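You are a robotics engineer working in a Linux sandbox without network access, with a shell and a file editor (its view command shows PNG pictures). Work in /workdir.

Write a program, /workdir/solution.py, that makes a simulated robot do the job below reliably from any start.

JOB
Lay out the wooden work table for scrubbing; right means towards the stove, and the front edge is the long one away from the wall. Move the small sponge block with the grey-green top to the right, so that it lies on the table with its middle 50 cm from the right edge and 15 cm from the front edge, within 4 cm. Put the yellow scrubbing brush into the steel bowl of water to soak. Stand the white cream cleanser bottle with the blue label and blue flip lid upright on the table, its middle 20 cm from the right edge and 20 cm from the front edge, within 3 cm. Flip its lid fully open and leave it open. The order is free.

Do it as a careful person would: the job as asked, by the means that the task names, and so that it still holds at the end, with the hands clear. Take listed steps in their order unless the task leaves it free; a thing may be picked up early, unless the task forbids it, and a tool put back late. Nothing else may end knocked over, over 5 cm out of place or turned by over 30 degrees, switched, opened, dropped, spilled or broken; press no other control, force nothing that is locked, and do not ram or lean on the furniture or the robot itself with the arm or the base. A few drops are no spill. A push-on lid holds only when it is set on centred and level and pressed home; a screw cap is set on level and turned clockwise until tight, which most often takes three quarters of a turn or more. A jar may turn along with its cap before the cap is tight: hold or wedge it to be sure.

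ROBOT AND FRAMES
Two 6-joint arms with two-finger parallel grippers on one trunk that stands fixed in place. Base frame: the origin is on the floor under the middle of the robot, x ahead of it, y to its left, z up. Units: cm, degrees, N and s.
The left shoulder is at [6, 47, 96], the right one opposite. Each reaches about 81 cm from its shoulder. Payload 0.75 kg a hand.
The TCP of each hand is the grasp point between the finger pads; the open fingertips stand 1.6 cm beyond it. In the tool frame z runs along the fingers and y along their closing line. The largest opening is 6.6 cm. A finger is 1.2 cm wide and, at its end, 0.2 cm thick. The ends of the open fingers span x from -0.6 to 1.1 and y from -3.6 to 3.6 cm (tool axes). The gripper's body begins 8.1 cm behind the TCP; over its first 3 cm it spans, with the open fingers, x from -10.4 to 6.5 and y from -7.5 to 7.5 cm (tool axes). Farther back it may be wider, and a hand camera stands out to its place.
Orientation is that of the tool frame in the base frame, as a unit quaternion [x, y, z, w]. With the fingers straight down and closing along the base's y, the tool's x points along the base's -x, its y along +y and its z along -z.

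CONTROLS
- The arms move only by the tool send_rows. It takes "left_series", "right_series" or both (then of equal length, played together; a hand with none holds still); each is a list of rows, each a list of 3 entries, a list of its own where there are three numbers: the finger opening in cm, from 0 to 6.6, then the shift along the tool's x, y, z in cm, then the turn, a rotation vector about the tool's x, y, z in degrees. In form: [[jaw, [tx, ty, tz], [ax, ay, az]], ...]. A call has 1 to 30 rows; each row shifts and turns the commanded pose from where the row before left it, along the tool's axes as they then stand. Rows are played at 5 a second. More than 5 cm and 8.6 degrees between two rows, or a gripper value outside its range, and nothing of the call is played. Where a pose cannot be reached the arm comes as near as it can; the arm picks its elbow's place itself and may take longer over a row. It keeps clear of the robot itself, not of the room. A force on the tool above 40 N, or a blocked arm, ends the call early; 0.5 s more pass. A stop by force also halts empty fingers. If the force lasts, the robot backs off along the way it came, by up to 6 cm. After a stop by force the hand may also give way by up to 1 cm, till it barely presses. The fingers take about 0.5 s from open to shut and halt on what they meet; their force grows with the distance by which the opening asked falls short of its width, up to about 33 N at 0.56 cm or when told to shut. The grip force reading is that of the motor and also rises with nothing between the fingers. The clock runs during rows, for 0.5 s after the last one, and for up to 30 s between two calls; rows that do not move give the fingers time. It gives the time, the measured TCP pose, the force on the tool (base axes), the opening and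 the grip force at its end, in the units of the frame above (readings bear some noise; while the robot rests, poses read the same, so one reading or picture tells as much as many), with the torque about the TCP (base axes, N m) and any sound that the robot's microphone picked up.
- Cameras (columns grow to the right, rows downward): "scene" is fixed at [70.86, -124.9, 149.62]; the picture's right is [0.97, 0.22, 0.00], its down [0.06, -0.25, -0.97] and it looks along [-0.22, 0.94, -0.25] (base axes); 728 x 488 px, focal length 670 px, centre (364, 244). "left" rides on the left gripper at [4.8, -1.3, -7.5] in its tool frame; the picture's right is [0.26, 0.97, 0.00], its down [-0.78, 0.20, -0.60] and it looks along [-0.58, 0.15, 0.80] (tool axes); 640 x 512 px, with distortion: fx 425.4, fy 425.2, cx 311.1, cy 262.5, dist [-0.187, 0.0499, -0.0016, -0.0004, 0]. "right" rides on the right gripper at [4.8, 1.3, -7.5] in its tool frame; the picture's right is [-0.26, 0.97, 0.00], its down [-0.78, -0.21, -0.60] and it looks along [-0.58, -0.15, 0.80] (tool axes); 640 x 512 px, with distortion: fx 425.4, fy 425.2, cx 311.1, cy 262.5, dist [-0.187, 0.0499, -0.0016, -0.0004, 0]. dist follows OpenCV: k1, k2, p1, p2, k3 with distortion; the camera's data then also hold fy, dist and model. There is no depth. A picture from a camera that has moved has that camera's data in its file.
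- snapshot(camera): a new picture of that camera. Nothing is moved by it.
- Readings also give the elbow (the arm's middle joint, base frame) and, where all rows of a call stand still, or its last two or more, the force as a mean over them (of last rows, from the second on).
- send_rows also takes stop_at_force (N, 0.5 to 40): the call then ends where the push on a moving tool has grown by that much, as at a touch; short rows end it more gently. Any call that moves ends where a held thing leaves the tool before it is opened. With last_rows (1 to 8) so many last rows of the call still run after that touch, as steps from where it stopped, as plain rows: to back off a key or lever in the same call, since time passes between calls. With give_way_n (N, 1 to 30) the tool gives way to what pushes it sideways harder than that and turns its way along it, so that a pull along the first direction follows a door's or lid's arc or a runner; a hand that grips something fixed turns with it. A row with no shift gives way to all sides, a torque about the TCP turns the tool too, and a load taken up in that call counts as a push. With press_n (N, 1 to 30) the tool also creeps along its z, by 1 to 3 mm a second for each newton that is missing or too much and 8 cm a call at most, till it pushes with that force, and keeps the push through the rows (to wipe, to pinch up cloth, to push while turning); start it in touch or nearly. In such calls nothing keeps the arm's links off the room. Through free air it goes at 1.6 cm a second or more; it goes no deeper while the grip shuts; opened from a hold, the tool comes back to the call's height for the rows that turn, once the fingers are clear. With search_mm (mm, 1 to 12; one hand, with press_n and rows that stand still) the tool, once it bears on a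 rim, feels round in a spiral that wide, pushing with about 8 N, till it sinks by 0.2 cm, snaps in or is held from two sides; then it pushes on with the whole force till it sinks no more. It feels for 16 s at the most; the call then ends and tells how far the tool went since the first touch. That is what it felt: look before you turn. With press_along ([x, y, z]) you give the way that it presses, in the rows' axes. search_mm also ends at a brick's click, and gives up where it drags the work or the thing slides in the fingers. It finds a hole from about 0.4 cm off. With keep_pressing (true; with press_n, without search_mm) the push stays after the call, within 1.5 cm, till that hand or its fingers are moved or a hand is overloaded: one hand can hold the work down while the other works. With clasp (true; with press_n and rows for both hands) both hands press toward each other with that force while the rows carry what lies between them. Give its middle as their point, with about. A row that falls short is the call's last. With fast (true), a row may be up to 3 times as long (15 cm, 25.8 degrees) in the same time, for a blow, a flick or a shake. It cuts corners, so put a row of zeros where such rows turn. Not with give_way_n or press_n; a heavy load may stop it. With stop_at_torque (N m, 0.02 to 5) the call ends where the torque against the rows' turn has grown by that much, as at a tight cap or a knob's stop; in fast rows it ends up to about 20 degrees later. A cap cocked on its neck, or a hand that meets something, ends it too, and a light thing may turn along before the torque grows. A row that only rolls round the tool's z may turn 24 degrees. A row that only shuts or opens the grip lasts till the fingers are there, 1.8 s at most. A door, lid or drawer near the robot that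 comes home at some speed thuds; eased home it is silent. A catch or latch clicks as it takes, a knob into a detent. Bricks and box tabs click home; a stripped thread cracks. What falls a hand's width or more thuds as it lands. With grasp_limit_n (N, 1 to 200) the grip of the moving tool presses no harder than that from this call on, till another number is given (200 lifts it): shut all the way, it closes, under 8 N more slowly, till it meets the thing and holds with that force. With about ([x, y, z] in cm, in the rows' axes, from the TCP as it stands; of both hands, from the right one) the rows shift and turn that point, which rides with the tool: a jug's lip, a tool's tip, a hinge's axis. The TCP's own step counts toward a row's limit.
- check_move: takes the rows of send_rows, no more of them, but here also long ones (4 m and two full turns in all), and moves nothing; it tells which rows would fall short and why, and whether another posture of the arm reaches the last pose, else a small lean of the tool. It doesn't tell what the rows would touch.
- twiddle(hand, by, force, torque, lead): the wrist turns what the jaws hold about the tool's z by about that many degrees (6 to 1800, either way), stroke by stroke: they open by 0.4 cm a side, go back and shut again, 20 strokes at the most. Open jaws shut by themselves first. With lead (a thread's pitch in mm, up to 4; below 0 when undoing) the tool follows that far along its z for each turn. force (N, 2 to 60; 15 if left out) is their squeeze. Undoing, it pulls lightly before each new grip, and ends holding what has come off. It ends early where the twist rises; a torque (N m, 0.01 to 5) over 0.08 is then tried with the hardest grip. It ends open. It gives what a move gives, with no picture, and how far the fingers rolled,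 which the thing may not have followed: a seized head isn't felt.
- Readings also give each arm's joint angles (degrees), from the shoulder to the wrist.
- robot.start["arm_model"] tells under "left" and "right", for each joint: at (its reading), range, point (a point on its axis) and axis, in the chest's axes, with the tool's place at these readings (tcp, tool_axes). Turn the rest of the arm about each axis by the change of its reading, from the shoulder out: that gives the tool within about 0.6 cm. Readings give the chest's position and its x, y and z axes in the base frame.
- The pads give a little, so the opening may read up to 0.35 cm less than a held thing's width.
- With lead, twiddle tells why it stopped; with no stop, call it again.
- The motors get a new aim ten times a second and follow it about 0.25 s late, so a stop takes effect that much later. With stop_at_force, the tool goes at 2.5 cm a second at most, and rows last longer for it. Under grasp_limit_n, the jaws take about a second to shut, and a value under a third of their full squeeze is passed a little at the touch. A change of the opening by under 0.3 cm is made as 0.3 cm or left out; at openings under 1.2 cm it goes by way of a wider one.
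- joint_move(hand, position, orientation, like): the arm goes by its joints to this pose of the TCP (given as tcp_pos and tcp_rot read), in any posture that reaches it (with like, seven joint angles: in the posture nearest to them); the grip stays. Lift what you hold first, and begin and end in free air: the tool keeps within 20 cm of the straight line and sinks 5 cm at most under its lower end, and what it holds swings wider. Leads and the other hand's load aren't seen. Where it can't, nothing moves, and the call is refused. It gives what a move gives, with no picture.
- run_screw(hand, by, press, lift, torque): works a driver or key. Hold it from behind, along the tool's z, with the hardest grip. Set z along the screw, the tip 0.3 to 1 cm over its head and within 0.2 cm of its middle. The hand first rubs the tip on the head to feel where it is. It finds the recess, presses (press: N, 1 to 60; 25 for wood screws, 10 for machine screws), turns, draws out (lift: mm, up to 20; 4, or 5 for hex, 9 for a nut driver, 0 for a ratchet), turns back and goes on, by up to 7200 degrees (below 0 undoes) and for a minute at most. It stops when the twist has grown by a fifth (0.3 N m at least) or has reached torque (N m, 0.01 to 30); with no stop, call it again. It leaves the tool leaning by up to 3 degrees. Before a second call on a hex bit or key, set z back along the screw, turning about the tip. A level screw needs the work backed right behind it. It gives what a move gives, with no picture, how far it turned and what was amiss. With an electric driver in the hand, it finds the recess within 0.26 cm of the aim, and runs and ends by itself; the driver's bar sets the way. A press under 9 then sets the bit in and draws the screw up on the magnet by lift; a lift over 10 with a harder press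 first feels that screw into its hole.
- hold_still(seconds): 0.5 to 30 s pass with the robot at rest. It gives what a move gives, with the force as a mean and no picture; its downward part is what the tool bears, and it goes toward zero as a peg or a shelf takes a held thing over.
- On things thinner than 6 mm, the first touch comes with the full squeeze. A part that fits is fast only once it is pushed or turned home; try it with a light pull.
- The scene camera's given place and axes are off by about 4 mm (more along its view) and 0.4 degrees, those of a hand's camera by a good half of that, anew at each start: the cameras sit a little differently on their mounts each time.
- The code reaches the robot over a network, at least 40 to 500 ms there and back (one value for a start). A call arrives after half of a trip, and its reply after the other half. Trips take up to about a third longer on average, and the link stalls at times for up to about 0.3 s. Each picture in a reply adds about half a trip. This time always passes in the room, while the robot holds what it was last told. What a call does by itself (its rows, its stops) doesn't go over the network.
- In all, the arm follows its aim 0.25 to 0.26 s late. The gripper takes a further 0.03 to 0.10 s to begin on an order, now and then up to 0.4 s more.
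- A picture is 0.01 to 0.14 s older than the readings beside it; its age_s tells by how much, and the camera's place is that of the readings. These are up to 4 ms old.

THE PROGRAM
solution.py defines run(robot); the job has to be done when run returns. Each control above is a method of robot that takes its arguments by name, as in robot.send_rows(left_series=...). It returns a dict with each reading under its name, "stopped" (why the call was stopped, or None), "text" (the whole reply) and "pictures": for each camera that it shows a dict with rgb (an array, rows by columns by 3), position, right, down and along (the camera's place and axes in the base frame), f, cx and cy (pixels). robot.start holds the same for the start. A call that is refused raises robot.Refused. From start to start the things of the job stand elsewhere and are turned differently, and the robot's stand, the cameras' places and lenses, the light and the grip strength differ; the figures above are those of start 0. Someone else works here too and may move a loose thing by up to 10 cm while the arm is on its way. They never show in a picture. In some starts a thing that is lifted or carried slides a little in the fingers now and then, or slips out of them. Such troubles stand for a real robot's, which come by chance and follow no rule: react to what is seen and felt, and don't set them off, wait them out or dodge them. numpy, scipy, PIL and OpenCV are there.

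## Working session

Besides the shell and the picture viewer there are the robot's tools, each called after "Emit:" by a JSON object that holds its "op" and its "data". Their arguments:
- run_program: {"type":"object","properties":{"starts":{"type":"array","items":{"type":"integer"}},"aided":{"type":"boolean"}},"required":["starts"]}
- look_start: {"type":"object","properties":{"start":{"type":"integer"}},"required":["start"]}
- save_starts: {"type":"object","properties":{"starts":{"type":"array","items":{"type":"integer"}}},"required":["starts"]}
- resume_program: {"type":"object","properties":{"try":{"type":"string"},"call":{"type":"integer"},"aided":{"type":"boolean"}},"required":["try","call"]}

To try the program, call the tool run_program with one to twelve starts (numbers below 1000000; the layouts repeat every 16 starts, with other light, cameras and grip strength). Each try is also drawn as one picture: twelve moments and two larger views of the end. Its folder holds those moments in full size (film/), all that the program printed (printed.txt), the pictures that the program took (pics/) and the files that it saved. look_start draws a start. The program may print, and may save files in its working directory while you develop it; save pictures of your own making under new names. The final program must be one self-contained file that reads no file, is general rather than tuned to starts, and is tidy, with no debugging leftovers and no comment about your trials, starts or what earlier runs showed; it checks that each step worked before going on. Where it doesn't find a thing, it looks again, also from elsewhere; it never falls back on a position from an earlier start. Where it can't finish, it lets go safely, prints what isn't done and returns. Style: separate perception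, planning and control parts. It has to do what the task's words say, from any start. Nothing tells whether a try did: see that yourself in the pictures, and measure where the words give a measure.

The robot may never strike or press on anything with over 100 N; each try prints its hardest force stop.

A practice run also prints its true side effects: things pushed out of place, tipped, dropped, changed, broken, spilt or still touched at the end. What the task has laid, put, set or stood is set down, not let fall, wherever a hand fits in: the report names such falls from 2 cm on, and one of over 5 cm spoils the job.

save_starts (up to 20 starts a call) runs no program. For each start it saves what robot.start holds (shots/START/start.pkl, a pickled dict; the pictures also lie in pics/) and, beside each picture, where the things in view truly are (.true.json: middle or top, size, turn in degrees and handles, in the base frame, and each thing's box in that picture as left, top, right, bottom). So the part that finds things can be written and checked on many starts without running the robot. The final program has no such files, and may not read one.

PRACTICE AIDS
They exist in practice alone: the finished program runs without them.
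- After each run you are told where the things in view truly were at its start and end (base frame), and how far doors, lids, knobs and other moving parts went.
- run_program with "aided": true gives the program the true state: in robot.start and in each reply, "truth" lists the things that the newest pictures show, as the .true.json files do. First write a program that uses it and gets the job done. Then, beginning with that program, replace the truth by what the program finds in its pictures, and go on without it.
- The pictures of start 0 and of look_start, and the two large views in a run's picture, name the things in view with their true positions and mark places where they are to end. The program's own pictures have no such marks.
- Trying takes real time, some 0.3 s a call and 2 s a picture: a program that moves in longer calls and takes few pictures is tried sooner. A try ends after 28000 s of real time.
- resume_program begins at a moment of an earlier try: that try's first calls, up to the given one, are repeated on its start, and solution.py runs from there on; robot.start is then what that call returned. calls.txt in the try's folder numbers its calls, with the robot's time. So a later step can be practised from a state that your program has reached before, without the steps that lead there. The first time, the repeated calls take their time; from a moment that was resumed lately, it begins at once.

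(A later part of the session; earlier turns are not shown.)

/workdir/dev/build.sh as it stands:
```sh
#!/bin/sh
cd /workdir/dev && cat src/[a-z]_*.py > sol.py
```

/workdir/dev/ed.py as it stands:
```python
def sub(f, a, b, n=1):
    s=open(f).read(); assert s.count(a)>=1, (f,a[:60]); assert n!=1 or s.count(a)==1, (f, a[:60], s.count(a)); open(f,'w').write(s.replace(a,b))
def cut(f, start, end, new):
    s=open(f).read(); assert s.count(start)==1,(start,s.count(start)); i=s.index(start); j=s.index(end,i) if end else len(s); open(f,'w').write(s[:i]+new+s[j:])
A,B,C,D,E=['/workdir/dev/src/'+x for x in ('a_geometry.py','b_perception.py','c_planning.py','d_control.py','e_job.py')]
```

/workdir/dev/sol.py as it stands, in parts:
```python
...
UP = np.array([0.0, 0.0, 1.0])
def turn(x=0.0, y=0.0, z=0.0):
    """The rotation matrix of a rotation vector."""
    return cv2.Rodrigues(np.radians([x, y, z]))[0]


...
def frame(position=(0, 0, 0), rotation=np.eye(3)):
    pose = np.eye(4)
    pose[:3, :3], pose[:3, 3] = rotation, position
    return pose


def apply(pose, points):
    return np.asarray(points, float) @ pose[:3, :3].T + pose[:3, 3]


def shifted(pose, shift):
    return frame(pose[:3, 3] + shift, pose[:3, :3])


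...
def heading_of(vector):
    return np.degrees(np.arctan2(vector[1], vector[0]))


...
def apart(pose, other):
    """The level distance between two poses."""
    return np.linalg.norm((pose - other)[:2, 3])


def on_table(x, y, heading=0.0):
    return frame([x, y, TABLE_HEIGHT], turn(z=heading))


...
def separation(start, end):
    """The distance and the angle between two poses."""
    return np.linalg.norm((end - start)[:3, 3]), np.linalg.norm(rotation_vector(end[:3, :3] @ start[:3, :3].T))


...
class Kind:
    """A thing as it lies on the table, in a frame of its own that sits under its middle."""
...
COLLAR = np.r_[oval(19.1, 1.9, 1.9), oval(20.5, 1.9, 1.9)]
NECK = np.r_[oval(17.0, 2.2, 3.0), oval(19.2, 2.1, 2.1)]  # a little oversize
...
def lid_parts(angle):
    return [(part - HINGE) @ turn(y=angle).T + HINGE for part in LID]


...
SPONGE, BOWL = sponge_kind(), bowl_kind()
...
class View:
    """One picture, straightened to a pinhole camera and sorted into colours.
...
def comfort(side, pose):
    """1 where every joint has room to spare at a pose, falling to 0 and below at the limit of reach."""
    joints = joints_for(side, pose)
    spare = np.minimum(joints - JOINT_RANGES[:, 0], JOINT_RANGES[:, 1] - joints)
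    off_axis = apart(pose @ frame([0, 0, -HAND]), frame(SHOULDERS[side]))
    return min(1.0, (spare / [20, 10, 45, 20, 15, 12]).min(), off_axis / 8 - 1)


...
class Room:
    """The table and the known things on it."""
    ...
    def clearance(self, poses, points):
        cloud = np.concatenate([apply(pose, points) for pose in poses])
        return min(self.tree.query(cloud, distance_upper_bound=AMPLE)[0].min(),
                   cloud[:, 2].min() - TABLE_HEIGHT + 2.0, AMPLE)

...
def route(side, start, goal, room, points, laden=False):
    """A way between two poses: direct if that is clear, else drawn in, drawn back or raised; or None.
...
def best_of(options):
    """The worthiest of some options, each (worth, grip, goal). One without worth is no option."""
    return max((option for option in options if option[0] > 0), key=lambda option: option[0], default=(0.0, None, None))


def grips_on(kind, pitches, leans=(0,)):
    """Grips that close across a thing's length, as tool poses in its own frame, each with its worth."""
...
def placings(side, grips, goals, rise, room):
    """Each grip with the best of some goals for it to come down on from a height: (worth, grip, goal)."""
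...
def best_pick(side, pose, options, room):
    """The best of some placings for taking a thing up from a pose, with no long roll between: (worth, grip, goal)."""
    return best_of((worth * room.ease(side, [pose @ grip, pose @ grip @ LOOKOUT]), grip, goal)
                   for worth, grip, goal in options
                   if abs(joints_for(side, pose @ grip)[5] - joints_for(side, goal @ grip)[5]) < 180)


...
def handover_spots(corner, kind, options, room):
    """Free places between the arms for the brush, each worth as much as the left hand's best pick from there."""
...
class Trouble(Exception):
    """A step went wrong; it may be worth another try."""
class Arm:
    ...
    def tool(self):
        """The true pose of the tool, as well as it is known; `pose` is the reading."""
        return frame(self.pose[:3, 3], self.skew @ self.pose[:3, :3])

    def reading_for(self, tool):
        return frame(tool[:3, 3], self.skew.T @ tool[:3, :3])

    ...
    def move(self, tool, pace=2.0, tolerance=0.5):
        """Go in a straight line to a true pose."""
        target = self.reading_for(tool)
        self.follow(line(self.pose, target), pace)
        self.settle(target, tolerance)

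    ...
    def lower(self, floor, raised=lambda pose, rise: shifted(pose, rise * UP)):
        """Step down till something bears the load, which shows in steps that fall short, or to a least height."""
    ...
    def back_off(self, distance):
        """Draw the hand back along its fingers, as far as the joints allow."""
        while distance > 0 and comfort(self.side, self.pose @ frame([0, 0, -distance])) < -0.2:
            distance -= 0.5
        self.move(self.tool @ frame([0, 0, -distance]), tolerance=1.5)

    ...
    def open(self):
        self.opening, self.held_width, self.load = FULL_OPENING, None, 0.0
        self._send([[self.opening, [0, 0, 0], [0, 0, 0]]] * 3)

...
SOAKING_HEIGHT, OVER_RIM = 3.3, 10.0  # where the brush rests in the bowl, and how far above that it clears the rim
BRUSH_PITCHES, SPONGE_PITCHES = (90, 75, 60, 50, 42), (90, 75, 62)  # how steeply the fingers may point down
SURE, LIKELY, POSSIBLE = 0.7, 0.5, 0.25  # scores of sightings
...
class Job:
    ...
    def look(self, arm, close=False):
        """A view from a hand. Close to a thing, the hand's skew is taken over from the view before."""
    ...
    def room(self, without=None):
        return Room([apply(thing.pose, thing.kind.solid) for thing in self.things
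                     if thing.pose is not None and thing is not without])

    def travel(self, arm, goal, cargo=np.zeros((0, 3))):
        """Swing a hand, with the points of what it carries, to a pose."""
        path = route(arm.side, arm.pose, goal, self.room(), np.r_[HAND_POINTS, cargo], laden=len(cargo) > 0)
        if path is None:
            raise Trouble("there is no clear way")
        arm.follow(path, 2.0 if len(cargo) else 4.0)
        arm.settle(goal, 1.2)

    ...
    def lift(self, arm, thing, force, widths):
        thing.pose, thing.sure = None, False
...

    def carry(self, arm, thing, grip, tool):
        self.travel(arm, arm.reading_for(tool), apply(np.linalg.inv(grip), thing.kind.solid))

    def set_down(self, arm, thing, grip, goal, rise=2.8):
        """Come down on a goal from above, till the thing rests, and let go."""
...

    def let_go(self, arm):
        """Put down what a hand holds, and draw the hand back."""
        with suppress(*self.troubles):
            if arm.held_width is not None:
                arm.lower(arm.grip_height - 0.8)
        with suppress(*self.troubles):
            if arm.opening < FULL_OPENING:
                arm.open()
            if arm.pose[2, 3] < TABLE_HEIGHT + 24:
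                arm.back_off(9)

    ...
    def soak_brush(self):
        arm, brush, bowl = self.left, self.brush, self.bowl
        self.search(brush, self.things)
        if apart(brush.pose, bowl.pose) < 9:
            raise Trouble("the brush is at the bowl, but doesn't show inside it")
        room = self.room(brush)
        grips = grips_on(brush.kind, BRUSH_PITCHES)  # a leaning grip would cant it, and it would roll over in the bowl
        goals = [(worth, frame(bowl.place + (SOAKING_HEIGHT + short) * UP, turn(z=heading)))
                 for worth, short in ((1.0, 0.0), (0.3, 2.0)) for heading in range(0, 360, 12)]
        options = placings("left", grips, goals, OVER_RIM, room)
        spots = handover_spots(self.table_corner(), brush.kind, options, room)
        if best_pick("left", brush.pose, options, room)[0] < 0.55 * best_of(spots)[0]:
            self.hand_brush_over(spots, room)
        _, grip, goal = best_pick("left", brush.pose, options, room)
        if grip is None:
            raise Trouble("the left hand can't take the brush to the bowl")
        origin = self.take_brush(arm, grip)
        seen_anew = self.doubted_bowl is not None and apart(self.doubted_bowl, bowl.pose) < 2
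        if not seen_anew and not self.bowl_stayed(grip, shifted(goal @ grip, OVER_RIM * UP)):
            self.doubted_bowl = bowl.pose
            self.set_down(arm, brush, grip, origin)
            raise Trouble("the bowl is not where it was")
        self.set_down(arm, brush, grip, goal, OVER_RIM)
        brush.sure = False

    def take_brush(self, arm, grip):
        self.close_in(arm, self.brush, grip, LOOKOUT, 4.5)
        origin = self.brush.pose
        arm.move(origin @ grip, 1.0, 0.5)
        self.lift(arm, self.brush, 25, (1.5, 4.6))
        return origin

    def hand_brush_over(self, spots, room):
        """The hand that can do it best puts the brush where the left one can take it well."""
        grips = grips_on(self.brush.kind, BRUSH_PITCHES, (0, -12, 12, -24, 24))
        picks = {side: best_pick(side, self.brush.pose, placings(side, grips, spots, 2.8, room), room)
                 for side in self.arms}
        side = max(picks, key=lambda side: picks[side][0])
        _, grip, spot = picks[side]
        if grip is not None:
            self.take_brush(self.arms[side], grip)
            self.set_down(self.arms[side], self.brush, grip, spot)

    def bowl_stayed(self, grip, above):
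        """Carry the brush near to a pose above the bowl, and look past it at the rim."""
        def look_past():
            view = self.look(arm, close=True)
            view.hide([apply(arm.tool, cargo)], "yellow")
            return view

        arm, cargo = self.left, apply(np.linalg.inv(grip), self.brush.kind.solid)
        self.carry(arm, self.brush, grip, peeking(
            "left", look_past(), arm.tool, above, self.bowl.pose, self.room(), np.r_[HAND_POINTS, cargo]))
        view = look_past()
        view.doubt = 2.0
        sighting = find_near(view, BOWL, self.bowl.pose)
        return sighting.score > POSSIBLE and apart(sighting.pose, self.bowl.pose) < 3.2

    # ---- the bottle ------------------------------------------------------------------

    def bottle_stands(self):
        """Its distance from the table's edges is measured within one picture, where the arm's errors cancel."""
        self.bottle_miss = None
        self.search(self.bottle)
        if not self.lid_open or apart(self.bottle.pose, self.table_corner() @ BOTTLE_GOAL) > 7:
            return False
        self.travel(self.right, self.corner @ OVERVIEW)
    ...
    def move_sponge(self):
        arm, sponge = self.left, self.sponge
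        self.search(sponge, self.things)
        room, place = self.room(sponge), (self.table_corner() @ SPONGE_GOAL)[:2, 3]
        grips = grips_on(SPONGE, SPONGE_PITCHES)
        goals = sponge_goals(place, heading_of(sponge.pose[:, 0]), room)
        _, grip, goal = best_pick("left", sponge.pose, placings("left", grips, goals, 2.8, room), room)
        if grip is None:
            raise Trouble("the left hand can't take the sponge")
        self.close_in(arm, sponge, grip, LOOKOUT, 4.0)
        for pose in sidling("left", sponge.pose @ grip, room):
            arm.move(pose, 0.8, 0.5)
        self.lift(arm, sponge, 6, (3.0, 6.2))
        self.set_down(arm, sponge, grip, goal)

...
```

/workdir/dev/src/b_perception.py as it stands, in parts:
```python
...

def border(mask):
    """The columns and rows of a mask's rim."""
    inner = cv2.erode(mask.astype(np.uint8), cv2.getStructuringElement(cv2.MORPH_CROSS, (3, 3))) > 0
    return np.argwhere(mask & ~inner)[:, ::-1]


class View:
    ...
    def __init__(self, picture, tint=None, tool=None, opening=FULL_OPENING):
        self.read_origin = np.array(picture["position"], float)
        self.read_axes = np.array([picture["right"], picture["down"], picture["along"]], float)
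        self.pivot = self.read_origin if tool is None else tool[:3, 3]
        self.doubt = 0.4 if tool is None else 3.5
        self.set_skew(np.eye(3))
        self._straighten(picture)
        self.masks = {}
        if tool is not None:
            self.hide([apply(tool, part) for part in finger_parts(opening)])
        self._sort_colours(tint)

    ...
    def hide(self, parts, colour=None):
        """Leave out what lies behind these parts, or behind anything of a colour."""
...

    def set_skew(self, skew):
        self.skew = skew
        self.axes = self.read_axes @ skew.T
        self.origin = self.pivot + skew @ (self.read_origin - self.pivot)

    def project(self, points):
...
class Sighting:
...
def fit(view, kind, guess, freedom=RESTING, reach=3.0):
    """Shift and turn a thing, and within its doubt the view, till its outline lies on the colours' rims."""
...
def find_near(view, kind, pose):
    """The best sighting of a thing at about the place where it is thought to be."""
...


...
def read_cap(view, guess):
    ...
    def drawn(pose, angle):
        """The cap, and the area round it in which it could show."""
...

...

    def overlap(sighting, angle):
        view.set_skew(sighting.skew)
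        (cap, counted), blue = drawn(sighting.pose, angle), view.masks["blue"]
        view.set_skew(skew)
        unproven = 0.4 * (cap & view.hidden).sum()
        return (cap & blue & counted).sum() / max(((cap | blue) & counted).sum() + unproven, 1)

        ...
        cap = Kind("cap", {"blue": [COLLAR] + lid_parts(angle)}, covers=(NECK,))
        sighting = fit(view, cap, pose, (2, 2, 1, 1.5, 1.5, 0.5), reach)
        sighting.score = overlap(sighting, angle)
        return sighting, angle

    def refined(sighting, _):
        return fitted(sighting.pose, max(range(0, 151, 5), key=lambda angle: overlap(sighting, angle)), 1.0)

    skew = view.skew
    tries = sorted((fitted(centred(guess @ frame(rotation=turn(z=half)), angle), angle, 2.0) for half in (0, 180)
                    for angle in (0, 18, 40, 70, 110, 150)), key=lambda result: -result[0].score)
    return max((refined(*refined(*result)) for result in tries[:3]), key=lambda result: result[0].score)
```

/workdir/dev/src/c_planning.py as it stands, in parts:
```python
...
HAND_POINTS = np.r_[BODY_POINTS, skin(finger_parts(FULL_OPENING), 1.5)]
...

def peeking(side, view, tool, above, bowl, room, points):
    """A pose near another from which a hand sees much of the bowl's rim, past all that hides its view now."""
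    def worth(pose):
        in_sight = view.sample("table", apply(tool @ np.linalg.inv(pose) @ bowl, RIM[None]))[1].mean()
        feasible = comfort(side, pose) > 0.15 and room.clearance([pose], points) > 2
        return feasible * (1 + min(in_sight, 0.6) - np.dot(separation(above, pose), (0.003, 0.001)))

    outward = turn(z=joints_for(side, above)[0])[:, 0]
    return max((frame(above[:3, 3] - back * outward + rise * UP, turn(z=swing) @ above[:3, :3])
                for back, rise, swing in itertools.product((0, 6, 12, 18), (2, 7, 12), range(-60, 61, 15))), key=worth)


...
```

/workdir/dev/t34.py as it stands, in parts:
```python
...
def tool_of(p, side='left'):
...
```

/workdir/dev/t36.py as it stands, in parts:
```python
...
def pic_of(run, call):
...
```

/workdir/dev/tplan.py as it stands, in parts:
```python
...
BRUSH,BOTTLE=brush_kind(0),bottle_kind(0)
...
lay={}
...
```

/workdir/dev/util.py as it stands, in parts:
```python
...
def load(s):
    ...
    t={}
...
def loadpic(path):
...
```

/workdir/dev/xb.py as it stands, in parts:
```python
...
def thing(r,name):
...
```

View /workdir/pics/a.png

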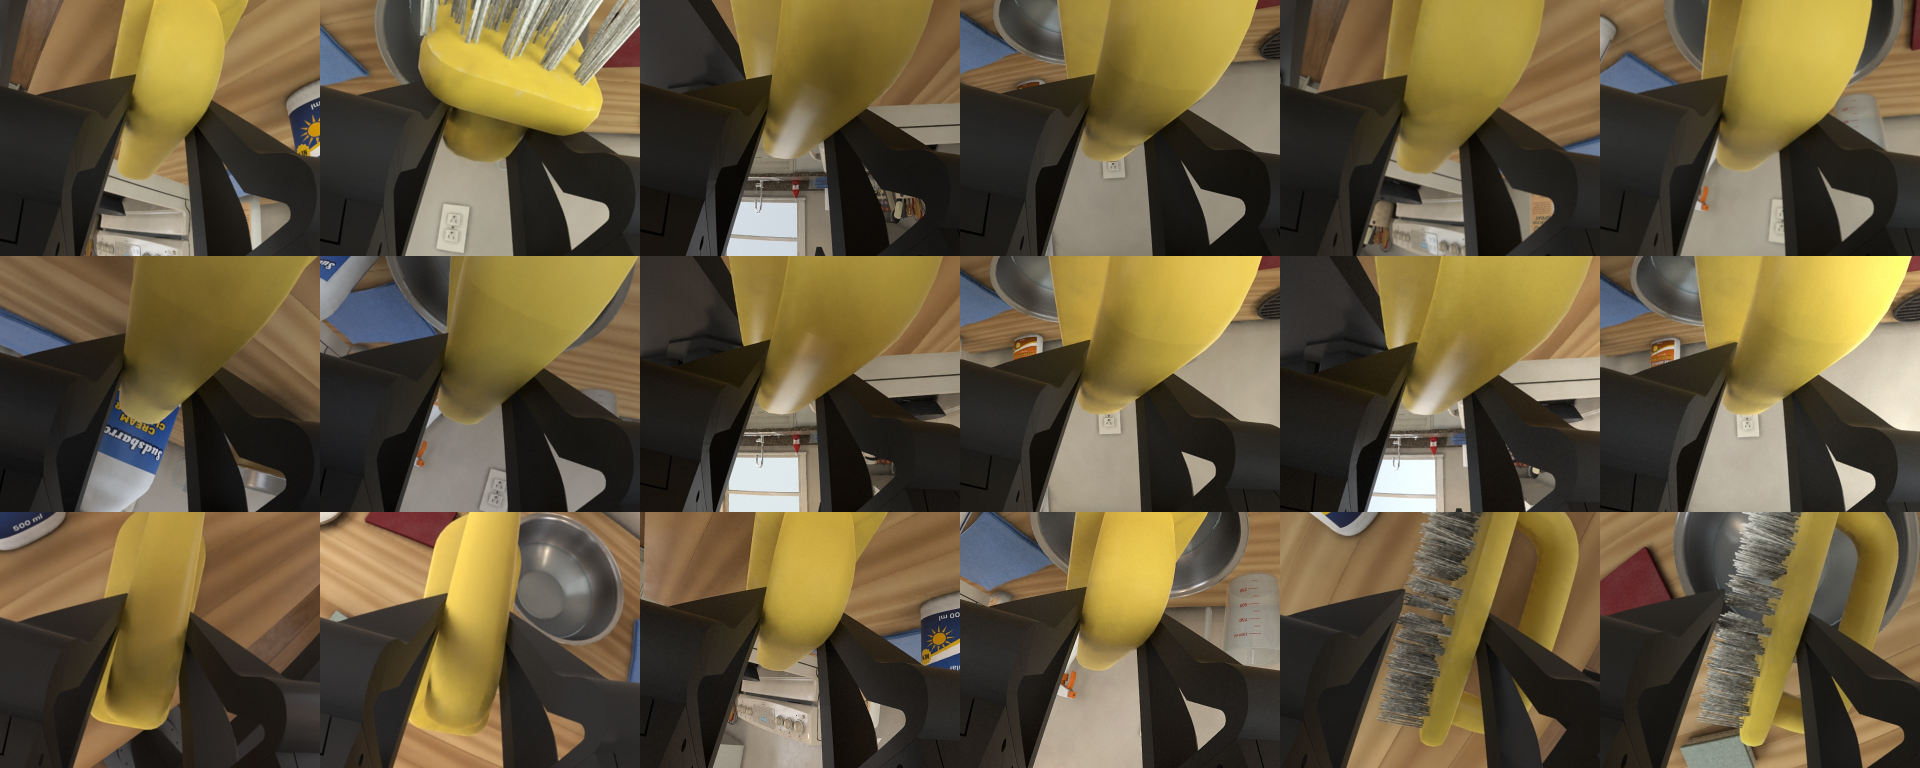

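```bash
cd /workdir/dev; cp -r src old/src_052; python - <<'EOF'
from ed import *
sub(C, '''def peeking(''', '''def with_swing(cargo):
    """The points of a held thing, also as they would lie if it swung down between the fingers."""
    return np.concatenate([cargo, cargo[::3] @ turn(y=55), cargo[::3] @ turn(y=-55)])


def peeking(''')
sub(B, '''def border(mask):''', '''def overlap(mask, other, unproven=0.0):
    return (mask & other).sum() / max((mask | other).sum() + unproven, 1)


def border(mask):''')
cut(B, "    def overlap(sighting, angle):", "    skew = view.skew\n    tries", '''    def score(sighting, angle):
        view.set_skew(sighting.skew)
        cap, counted = drawn(sighting.pose, angle)
        view.set_skew(skew)
        return overlap(cap & counted, view.masks["blue"] & counted, 0.4 * (cap & view.hidden).sum())

    def fitted(pose, angle, reach):
        cap = Kind("cap", {"blue": [COLLAR] + lid_parts(angle)}, covers=(NECK,))
        sighting = fit(view, cap, pose, (2, 2, 1, 1.5, 1.5, 0.5), reach)
        sighting.score = score(sighting, angle)
        return sighting, angle

    def refined(sighting, _):
        return fitted(sighting.pose, max(range(0, 151, 5), key=lambda angle: score(sighting, angle)), 1.0)

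''')
cut(E, "    def carry(self, arm, thing, grip, tool):", "    def let_go(self, arm):", '''    def set_down(self, arm, thing, grip, goal, free=2.0):
        """Come down from above a goal, by feel over the last stretch, till the thing rests, and let go."""
        arm.move(shifted(goal @ grip, free * UP), 1.2, 0.7)
        arm.lower((goal @ grip)[2, 3] - 0.8)
        arm.open()
        thing.pose, thing.sure = goal, True
        arm.back_off(7)

    def put(self, arm, thing, grip, goal):
        """Carry a thing low over the table to a goal, and set it down there."""
        self.travel(arm, arm.reading_for(shifted(goal @ grip, 2.8 * UP)), held(thing.kind, grip))
        self.set_down(arm, thing, grip, goal)

''')
sub(C, '''def with_swing(cargo):''', '''def held(kind, grip):
    """A thing's points in the frame of the tool that grips it."""
    return apply(np.linalg.inv(grip), kind.solid)


def with_swing(cargo):''')
cut(E, "        origin = self.take_brush(arm, grip)\n        seen_anew", "    def take_brush(self, arm, grip):", '''        self.dip_brush(grip, self.take_brush(arm, grip), goal)

''')
sub(E, "self.set_down(self.arms[side], self.brush, grip, spot)", "self.put(self.arms[side], self.brush, grip, spot)")
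sub(E, "self.set_down(arm, sponge, grip, goal)", "self.put(arm, sponge, grip, goal)")
sub(E, "self.lift(arm, self.brush, 25, (1.5, 4.6))", "self.lift(arm, self.brush, 33, (1.5, 4.6))")
cut(E, "    def bowl_stayed(self, grip, above):", "    # ---- the bottle", '''    def dip_brush(self, grip, origin, goal):
        """Carry the lifted brush to the bowl, so high that it would clear all if it swung down, and lay it in.

        A look on the way tells whether it has swung down, and whether the bowl is still there.
        """
        def look_past():
            view = self.look(arm, close=True)
            brush_seen = view.masks["yellow"]
            view.hide([apply(arm.tool, held(brush.kind, grip))], "yellow")
            return view, brush_seen

        arm, brush = self.left, self.brush
        above, cargo = shifted(goal @ grip, OVER_RIM * UP), with_swing(held(brush.kind, grip))
        view, as_gripped = look_past()
        arm.move(shifted(arm.tool, SWING * UP), 1.5, 1.0)
        peek = peeking("left", view, above, self.bowl.pose, self.room(), np.r_[HAND_POINTS, cargo])
        self.travel(arm, arm.reading_for(peek), cargo)
        view, as_carried = look_past()
        swung = overlap(as_gripped, as_carried) < 0.7
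        if not swung and not self.bowl_stayed(view):
            self.put(arm, brush, grip, origin)
            raise Trouble("the bowl is not where it was")
        self.travel(arm, arm.reading_for(above), cargo)
        self.set_down(arm, brush, grip, goal, 2.0 + swung * SWING)
        brush.sure = False

    def bowl_stayed(self, view):
        """Little of the rim shows past the brush, so a doubt is dropped once a clear look has refuted it."""
        if self.doubted_bowl is not None and apart(self.doubted_bowl, self.bowl.pose) < 2:
            return True
        view.doubt = 2.0
        sighting = find_near(view, BOWL, self.bowl.pose)
        if sighting.score > POSSIBLE and apart(sighting.pose, self.bowl.pose) < 3.2:
            return True
        self.doubted_bowl = self.bowl.pose
        return False

''')
sub(E, "BRUSH_PITCHES, SPONGE_PITCHES =", "SWING = 5.5  # how much lower the brush hangs if it swings down between the fingers\nBRUSH_PITCHES, SPONGE_PITCHES =")
sub(B, '''        self.pivot = self.read_origin if tool is None else tool[:3, 3]
''', '''        self.tool = frame(self.read_origin) if tool is None else tool
''')
sub(B, '''        self.origin = self.pivot + skew @ (self.read_origin - self.pivot)
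''', '''        self.origin = self.tool[:3, 3] + skew @ (self.read_origin - self.tool[:3, 3])
''')
EOF
grep -n "pivot" src/b_perception.py; grep -n "def peeking" -A14 src/c_planning.py
```

```text
188:def peeking(side, view, tool, above, bowl, room, points):
189-    """A pose near another from which a hand sees much of the bowl's rim, past all that hides its view now."""
190-    def worth(pose):
191-        in_sight = view.sample("table", apply(tool @ np.linalg.inv(pose) @ bowl, RIM[None]))[1].mean()
192-        feasible = comfort(side, pose) > 0.15 and room.clearance([pose], points) > 2
193-        return feasible * (1 + min(in_sight, 0.6) - np.dot(separation(above, pose), (0.003, 0.001)))
194-
195-    outward = turn(z=joints_for(side, above)[0])[:, 0]
196-    return max((frame(above[:3, 3] - back * outward + rise * UP, turn(z=swing) @ above[:3, :3])
197-                for back, rise, swing in itertools.product((0, 6, 12, 18), (2, 7, 12), range(-60, 61, 15))), key=worth)
198-
199-
200-def overhead(side, place, room):
201-    """A pose from which a hand's camera looks steeply down on a place, or None."""
202-    options = []
```

```bash
cd /workdir/dev; python - <<'EOF'
from ed import *
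sub(B, '''        self.tool = frame(self.read_origin) if tool is None else tool
''', '''        self.pivot = self.read_origin if tool is None else tool[:3, 3]
''')
sub(B, '''        self.origin = self.tool[:3, 3] + skew @ (self.read_origin - self.tool[:3, 3])
''', '''        self.origin = self.pivot + skew @ (self.read_origin - self.pivot)
''')
sub(E, '''        arm.move(shifted(arm.tool, SWING * UP), 1.5, 1.0)
        peek = peeking("left", view, above, self.bowl.pose, self.room(), np.r_[HAND_POINTS, cargo])
''', '''        peek = peeking("left", view, arm.tool, above, self.bowl.pose, self.room(), np.r_[HAND_POINTS, cargo])
        arm.move(shifted(arm.tool, SWING * UP), 1.5, 1.0)
''')
EOF
./build.sh; awk 'length>120' sol.py; python -m pyflakes sol.py 2>&1 | head
cat > t40.py <<'EOF'
# routes with the swung cargo
import sol, sys, pickle, os
from tplan import *
from t34 import tool_of
from util import loadpic
from t36 import pic_of
from multiprocessing import Pool
P=loadpic(pic_of('/workdir/runs/052_start89',51))
def one(a):
    s,seed=a; brush,bottle,bowl,sponge,corner=lay[s]; rng=np.random.default_rng(seed+100*s)
    j=lambda T,sd: on_table(*(T[:2,3]+rng.normal(0,sd,2)),heading_of(T[:,0])+rng.normal(0,2))
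    brush,bottle,bowl,corner=j(brush,0.8 if seed<2 else 4),j(bottle,0.7),j(bowl,0.8 if seed<2 else 3),on_table(*(corner[:2,3]+rng.normal(0,.7,2)))
    room=Room([apply(bottle,BOTTLE.solid),apply(bowl,BOWL.solid),apply(sponge,SPONGE.solid)])
    f=f'/tmp/plan_{s}_{seed}.pkl'
    if os.path.exists(f): brush,gr,goal=pickle.load(open(f,'rb'))
    else:
        grips=grips_on(BRUSH,BRUSH_PITCHES)
        goals=[(w,frame(bowl[:3,3]+(SOAKING_HEIGHT+sh)*UP,turn(z=h))) for w,sh in ((1,0),(0.3,2)) for h in range(0,360,12)]
        options=placings('left',grips,goals,OVER_RIM,room); spots=handover_spots(corner,BRUSH,options,room)
        if best_pick('left',brush,options,room)[0]<0.55*best_of(spots)[0]:
            g2=grips_on(BRUSH,BRUSH_PITCHES,(0,-12,12,-24,24))
            picks={sd:best_pick(sd,brush,placings(sd,g2,spots,2.8,room),room) for sd in ('left','right')}; sd=max(picks,key=lambda k:picks[k][0]); w,gr,spot=picks[sd]
            if gr is not None: brush=j(spot,0.5)
        w,gr,goal=best_pick('left',brush,options,room); pickle.dump((brush,gr,goal),open(f,'wb'))
    if gr is None: return f'{s} {seed} no pick, bowl {bowl[:2,3]}'
    T0=tool_of(P); v=View(P,None,T0,2.3); v.hide([apply(T0,held(BRUSH,gr))])
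    above=shifted(goal@gr,OVER_RIM*UP); cargo=with_swing(held(BRUSH,gr)); pts=np.r_[HAND_POINTS,cargo]; nom=np.r_[HAND_POINTS,held(BRUSH,gr)]
    peek=peeking('left',v,T0,above,bowl,room,pts); up=shifted(brush@gr,(2.8+SWING)*UP); out=f'{s} {seed} up comf {comfort("left",up):.2f} gap {room.clearance([up],pts):.1f} peek {(peek-above)[:3,3]} {separation(peek,above)[1]:.0f} gap {room.clearance([peek],pts):.1f} above {room.clearance([above],pts):.1f}'
    for a,b in ((up,peek),(peek,above)):
        t=time.time(); p=route('left',a,b,room,pts,True)
        out+=' | NONE' if p is None else f' | n{len(p)} gap {room.clearance(p,pts):.1f}/{room.clearance(p,nom):.1f} zmax {max(q[2,3] for q in p):.0f} comf {min(comfort("left",q) for q in p):.2f} {time.time()-t:.1f}s'
    return out
if __name__=='__main__':
    for r in Pool(2).imap(one,[(s,k) for k in (0,1,2,3) for s in lay]): print(r,flush=True)
EOF
nproc; time OMP_NUM_THREADS=1 python t40.py
```

```text
python3.13: No module named pyflakes
2
0 0 up comf 0.73 gap 4.0 peek [-17.32   4.89   7.  ] 30 gap 4.5 above 4.3 | n51 gap 4.0/4.5 zmax 117 comf 0.73 0.1s | n39 gap 4.0/4.3 zmax 123 comf 0.46 0.2s
1 0 up comf 0.67 gap 4.0 peek [-16.97   6.01   7.  ] 45 gap 4.5 above 4.3 | n51 gap 3.3/3.3 zmax 117 comf 0.67 0.1s | n37 gap 4.3/4.3 zmax 123 comf 0.51 0.1s
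2 0 up comf 0.78 gap 4.0 peek [-16.02   8.2   12.  ] 45 gap 4.5 above 4.3 | n47 gap 4.0/4.5 zmax 122 comf 0.78 0.1s | n39 gap 4.3/4.3 zmax 128 comf 0.32 0.1s
3 0 up comf 1.00 gap 4.0 peek [-15.93   8.39   7.  ] 30 gap 4.5 above 4.3 | n53 gap 4.0/4.1 zmax 117 comf 1.00 0.2s | n39 gap 3.9/4.3 zmax 123 comf 0.46 0.1s
4 0 up comf 0.70 gap 4.0 peek [-16.79   6.49   7.  ] 30 gap 4.5 above 4.3 | n51 gap 4.0/4.5 zmax 117 comf 0.70 0.2s | n39 gap 4.0/4.3 zmax 123 comf 0.60 0.2s
5 0 up comf 0.96 gap 4.5 peek [-5.04  3.26  2.  ] 45 gap 3.2 above 4.3 | n51 gap 3.2/4.5 zmax 118 comf 0.63 0.2s | n21 gap 3.2/4.0 zmax 112 comf 1.00 0.0s
6 0 up comf 1.00 gap 4.0 peek [-16.91   6.17   2.  ] 15 gap 4.5 above 4.3 | n54 gap 4.0/4.5 zmax 112 comf 1.00 0.1s | n38 gap 3.4/4.3 zmax 118 comf 0.57 0.1s
7 0 up comf 0.70 gap 4.0 peek [-16.53   7.13  12.  ] 60 gap 4.5 above 4.3 | n54 gap 4.0/4.5 zmax 122 comf 0.70 0.1s | n39 gap 4.3/4.3 zmax 128 comf 0.72 0.2s
8 0 up comf 0.75 gap 4.0 peek [-16.14   7.96  12.  ] 30 gap 4.5 above 4.3 | n47 gap 4.0/4.5 zmax 122 comf 0.75 0.1s | n39 gap 4.3/4.3 zmax 128 comf 0.68 0.2s
9 0 up comf 0.76 gap 4.0 peek [0. 0. 2.] 0 gap 4.5 above 4.3 | n64 gap 3.4/4.5 zmax 118 comf 0.67 0.4s | n8 gap 4.3/4.3 zmax 112 comf 0.67 0.0s
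10 0 up comf 0.97 gap 4.0 peek [-16.92   6.13   7.  ] 60 gap 4.5 above 4.3 | n77 gap 4.0/4.5 zmax 117 comf 0.97 0.3s | n90 gap 4.0/4.3 zmax 123 comf 0.55 0.3s
11 0 up comf 0.96 gap 4.5 peek [-5.17  3.05  2.  ] 15 gap 3.1 above 4.3 | n46 gap 3.1/4.1 zmax 118 comf 0.63 0.2s | n12 gap 3.1/4.0 zmax 112 comf 1.00 0.0s
12 0 up comf 0.78 gap 4.0 peek [-15.37   9.37   7.  ] 45 gap 4.5 above 4.3 | n41 gap 4.0/4.5 zmax 117 comf 0.78 0.1s | n37 gap 4.3/4.3 zmax 123 comf 0.29 0.1s
13 0 up comf 0.99 gap 4.0 peek [-16.79   6.5    7.  ] 30 gap 4.5 above 4.3 | n48 gap 4.0/4.5 zmax 117 comf 0.99 0.1s | n39 gap 4.0/4.3 zmax 123 comf 0.55 0.1s
14 0 up comf 0.88 gap 4.5 peek [-5.38  2.66  2.  ] 30 gap 3.0 above 4.3 | n49 gap 3.0/4.5 zmax 118 comf 0.52 0.2s | n15 gap 3.0/4.0 zmax 112 comf 1.00 0.0s
15 0 up comf 1.00 gap 4.0 peek [-16.19   7.88   2.  ] 15 gap 4.5 above 4.3 | n45 gap 3.9/3.9 zmax 112 comf 1.00 0.1s | n38 gap 3.4/4.3 zmax 118 comf 0.53 0.1s
0 1 up comf 0.81 gap 4.0 peek [-16.85   6.34   7.  ] 45 gap 4.5 above 4.3 | n50 gap 4.0/4.5 zmax 117 comf 0.81 0.1s | n39 gap 4.0/4.3 zmax 123 comf 0.61 0.1s
1 1 up comf 0.57 gap 4.0 peek [-17.04   5.8   12.  ] 45 gap 4.5 above 4.3 | n53 gap 4.0/4.5 zmax 122 comf 0.57 0.1s | n39 gap 4.3/4.3 zmax 128 comf 0.43 0.1s
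2 1 up comf 0.61 gap 4.0 peek [-16.24   7.77  12.  ] 45 gap 4.5 above 4.3 | n55 gap 4.0/4.5 zmax 122 comf 0.61 0.1s | n39 gap 4.3/4.3 zmax 128 comf 0.40 0.1s
3 1 up comf 0.86 gap 4.0 peek [-16.05   8.15   7.  ] 30 gap 4.5 above 4.3 | n63 gap 4.0/4.5 zmax 117 comf 0.86 0.1s | n39 gap 3.9/4.3 zmax 123 comf 0.32 0.1s
4 1 up comf 0.71 gap 4.0 peek [-17.06   5.75   2.  ] 30 gap 4.5 above 4.3 | n55 gap 4.0/4.5 zmax 112 comf 0.71 0.1s | n38 gap 3.4/4.3 zmax 118 comf 0.66 0.1s
5 1 up comf 0.94 gap 4.5 peek [-11.01   4.76   2.  ] 0 gap 2.4 above 4.3 | n45 gap 2.4/3.8 zmax 112 comf 0.94 0.1s | n30 gap 2.4/4.3 zmax 118 comf 0.64 0.1s
6 1 up comf 1.00 gap 4.0 peek [-16.84   6.35   2.  ] 30 gap 4.5 above 4.3 | n52 gap 4.0/4.5 zmax 112 comf 1.00 0.1s | n38 gap 3.4/4.3 zmax 118 comf 0.41 0.1s
7 1 up comf 0.59 gap 4.0 peek [-16.31   7.62  12.  ] 60 gap 4.5 above 4.3 | n53 gap 4.0/4.5 zmax 122 comf 0.59 0.1s | n39 gap 4.3/4.3 zmax 128 comf 0.70 0.1s
8 1 up comf 0.65 gap 4.0 peek [-15.78   8.67  12.  ] 45 gap 4.5 above 4.3 | n46 gap 4.0/4.5 zmax 122 comf 0.65 0.1s | n39 gap 4.3/4.3 zmax 128 comf 0.38 0.1s
9 1 up comf 0.67 gap 4.0 peek [-17.23   5.21  12.  ] 30 gap 4.5 above 4.3 | n51 gap 3.4/3.4 zmax 122 comf 0.67 0.1s | n39 gap 4.3/4.3 zmax 128 comf 0.20 0.1s
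10 1 up comf 0.91 gap 4.0 peek [-16.85   6.32   2.  ] 45 gap 4.5 above 4.3 | n79 gap 4.0/4.5 zmax 112 comf 0.91 0.2s | n92 gap 4.0/4.3 zmax 118 comf 0.54 0.2s
11 1 up comf 0.92 gap 4.5 peek [-5.11  3.14  2.  ] 15 gap 3.1 above 4.3 | n45 gap 3.1/4.5 zmax 118 comf 0.92 0.2s | n12 gap 3.1/4.0 zmax 112 comf 1.00 0.0s
12 1 up comf 0.83 gap 4.0 peek [-15.81   8.6    7.  ] 30 gap 4.5 above 4.3 | n41 gap 4.0/4.5 zmax 117 comf 0.83 0.1s | n37 gap 4.3/4.3 zmax 123 comf 0.30 0.1s
13 1 up comf 1.00 gap 4.0 peek [-16.81   6.45   7.  ] 30 gap 4.5 above 4.3 | n47 gap 4.0/4.5 zmax 117 comf 1.00 0.1s | n37 gap 4.3/4.3 zmax 123 comf 0.22 0.1s
14 1 up comf 0.79 gap 4.5 peek [-5.21  2.97  2.  ] 15 gap 3.1 above 4.3 | n47 gap 3.1/4.5 zmax 118 comf 0.40 0.2s | n12 gap 3.1/4.0 zmax 112 comf 0.97 0.0s
15 1 up comf 0.90 gap 4.0 peek [-16.6    6.96   7.  ] 30 gap 4.5 above 4.3 | n48 gap 4.0/4.5 zmax 117 comf 0.90 0.1s | n39 gap 4.0/4.3 zmax 123 comf 0.60 0.1s
0 2 up comf 0.56 gap 4.0 peek [-17.04   5.79   7.  ] 45 gap 4.5 above 4.3 | n53 gap 3.9/3.9 zmax 117 comf 0.56 0.1s | n37 gap 4.3/4.3 zmax 123 comf 0.24 0.1s
1 2 up comf 0.65 gap 4.0 peek [-17.6    3.78  12.  ] 30 gap 4.5 above 4.3 | n54 gap 4.0/4.5 zmax 122 comf 0.65 0.1s | n39 gap 4.3/4.3 zmax 128 comf 0.64 0.1s
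2 2 up comf 0.72 gap 4.0 peek [-16.68   6.77  12.  ] 45 gap 4.5 above 4.3 | n49 gap 3.3/3.3 zmax 122 comf 0.72 0.1s | n41 gap 4.1/4.3 zmax 128 comf 0.63 0.1s
3 2 no pick, bowl [74.23 21.81]
4 2 up comf 0.78 gap 4.0 peek [-17.19   5.33   7.  ] 30 gap 4.5 above 4.3 | n49 gap 4.0/4.5 zmax 117 comf 0.78 0.1s | n37 gap 4.3/4.3 zmax 123 comf 0.51 0.1s
5 2 up comf 0.99 gap 4.5 peek [-5.06  3.22  2.  ] 15 gap 3.1 above 4.3 | n45 gap 3.1/4.5 zmax 118 comf 0.66 0.1s | n12 gap 3.1/4.0 zmax 112 comf 0.94 0.0s
6 2 up comf 1.00 gap 4.0 peek [-16.8    6.46   2.  ] 30 gap 4.5 above 4.3 | n53 gap 4.0/4.5 zmax 112 comf 1.00 0.1s | n38 gap 3.4/4.3 zmax 118 comf 0.21 0.1s
7 2 up comf 0.68 gap 4.0 peek [-17.65   3.56  12.  ] 45 gap 4.5 above 4.3 | n56 gap 4.0/4.5 zmax 122 comf 0.68 0.1s | n39 gap 4.3/4.3 zmax 128 comf 0.58 0.1s
8 2 up comf 0.66 gap 4.0 peek [-15.96   8.32  12.  ] 45 gap 4.5 above 4.3 | n48 gap 4.0/4.5 zmax 122 comf 0.66 0.1s | n39 gap 4.3/4.3 zmax 128 comf 0.55 0.1s
9 2 up comf 0.73 gap 4.0 peek [-15.55   9.06  12.  ] 45 gap 4.5 above 4.3 | n46 gap 4.0/4.5 zmax 122 comf 0.73 0.1s | n39 gap 4.3/4.3 zmax 128 comf 0.26 0.1s
10 2 no pick, bowl [70.94 14.65]
11 2 up comf 0.58 gap 0.1 peek [-17.42   4.53   2.  ] 15 gap 4.5 above 4.3 | n35 gap 0.1/1.6 zmax 112 comf 0.58 0.1s | n36 gap 4.3/4.3 zmax 118 comf 0.70 0.1s
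12 2 up comf 0.88 gap 4.0 peek [-15.35   9.4    7.  ] 45 gap 4.5 above 4.3 | n38 gap 4.0/4.4 zmax 117 comf 0.88 0.1s | n39 gap 3.9/4.3 zmax 123 comf 0.41 0.1s
13 2 up comf 1.00 gap 4.0 peek [-17.01   5.9    2.  ] 30 gap 4.5 above 4.3 | n47 gap 4.0/4.0 zmax 112 comf 1.00 0.1s | n36 gap 3.9/4.3 zmax 118 comf 0.32 0.1s
14 2 up comf 0.61 gap 4.0 peek [-15.39   9.34   7.  ] 45 gap 4.5 above 4.3 | n45 gap 4.0/4.5 zmax 117 comf 0.61 0.1s | n37 gap 4.3/4.3 zmax 123 comf 0.58 0.1s
15 2 up comf 0.93 gap 4.0 peek [-15.97   8.3    2.  ] 15 gap 4.5 above 4.3 | n44 gap 3.6/3.6 zmax 112 comf 0.93 0.1s | n36 gap 3.9/4.3 zmax 118 comf 0.31 0.2s
0 3 up comf 0.58 gap 4.0 peek [-16.87   6.27  12.  ] 45 gap 4.5 above 4.3 | n50 gap 4.0/4.5 zmax 122 comf 0.58 0.1s | n41 gap 4.1/4.3 zmax 128 comf 0.63 0.2s
1 3 up comf 0.67 gap 4.0 peek [-17.29   5.    12.  ] 30 gap 4.5 above 4.3 | n51 gap 4.0/4.5 zmax 122 comf 0.67 0.1s | n39 gap 4.3/4.3 zmax 128 comf 0.61 0.1s
2 3 up comf -0.28 gap 4.5 peek [-16.07   8.11   2.  ] 0 gap 4.5 above 4.3 | n73 gap 4.5/4.5 zmax 112 comf -0.28 0.2s | n38 gap 4.3/4.3 zmax 118 comf 0.41 0.2s
3 3 up comf 0.94 gap 4.0 peek [-16.61   6.94   2.  ] 45 gap 4.5 above 4.3 | n80 gap 4.0/4.5 zmax 112 comf 0.94 0.2s | n92 gap 4.0/4.3 zmax 118 comf 0.61 0.2s
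4 3 up comf 1.00 gap 4.5 peek [-16.76   6.57   2.  ] 30 gap 4.3 above 4.3 | n41 gap 3.8/4.5 zmax 112 comf 1.00 0.1s | n38 gap 4.3/4.3 zmax 118 comf 0.50 0.1s
5 3 up comf 0.60 gap 4.0 peek [-16.36   7.52  12.  ] 30 gap 4.5 above 4.3 | n48 gap 4.0/4.5 zmax 122 comf 0.60 0.1s | n39 gap 4.3/4.3 zmax 128 comf 0.67 0.2s
6 3 up comf 1.00 gap 4.0 peek [-16.38   7.47   7.  ] 30 gap 4.5 above 4.3 | n47 gap 4.0/4.5 zmax 117 comf 1.00 0.1s | n39 gap 4.0/4.3 zmax 123 comf 0.65 0.1s
7 3 up comf 0.73 gap 4.0 peek [-16.94   6.08  12.  ] 45 gap 4.5 above 4.3 | n50 gap 4.0/4.5 zmax 122 comf 0.73 0.1s | n39 gap 4.3/4.3 zmax 128 comf 0.43 0.1s
8 3 up comf 0.68 gap 4.0 peek [-15.55   9.07  12.  ] 45 gap 4.5 above 4.3 | n47 gap 4.0/4.5 zmax 122 comf 0.68 0.1s | n39 gap 4.3/4.3 zmax 128 comf 0.50 0.1s
9 3 up comf 0.71 gap 4.0 peek [-17.23   5.22  12.  ] 45 gap 4.5 above 4.3 | n53 gap 3.5/3.5 zmax 122 comf 0.71 0.1s | n39 gap 4.3/4.3 zmax 128 comf 0.46 0.1s
10 3 up comf 0.98 gap 4.0 peek [-16.83   6.38   2.  ] 30 gap 4.5 above 4.3 | n45 gap 4.0/4.0 zmax 112 comf 0.98 0.1s | n38 gap 3.4/4.3 zmax 118 comf 0.12 0.1s
11 3 up comf 1.00 gap 4.5 peek [-5.15  3.07  2.  ] 30 gap 3.1 above 4.3 | n47 gap 3.1/4.5 zmax 118 comf 1.00 0.2s | n15 gap 3.1/4.0 zmax 112 comf 0.94 0.0s
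12 3 up comf 1.00 gap 4.0 peek [-15.61   8.96  12.  ] 45 gap 4.5 above 4.3 | n39 gap 4.0/4.5 zmax 122 comf 1.00 0.1s | n39 gap 4.3/4.3 zmax 128 comf 0.59 0.2s
13 3 up comf 1.00 gap 4.0 peek [-16.72   6.65   2.  ] 15 gap 4.5 above 4.3 | n49 gap 4.0/4.0 zmax 112 comf 1.00 0.1s | n36 gap 3.9/4.3 zmax 118 comf 0.38 0.1s
14 3 up comf 0.79 gap 4.5 peek [-5.26  2.89  2.  ] 0 gap 3.1 above 4.3 | n44 gap 3.1/4.5 zmax 118 comf 0.40 0.3s | n12 gap 3.1/4.0 zmax 112 comf 1.00 0.0s
15 3 up comf 0.81 gap 4.0 peek [-15.89   8.46   7.  ] 45 gap 4.5 above 4.3 | n46 gap 4.0/4.5 zmax 117 comf 0.81 0.1s | n37 gap 4.3/4.3 zmax 123 comf 0.47 0.1s
real	4m39.530s
user	9m0.731s
sys	0m2.424s
```

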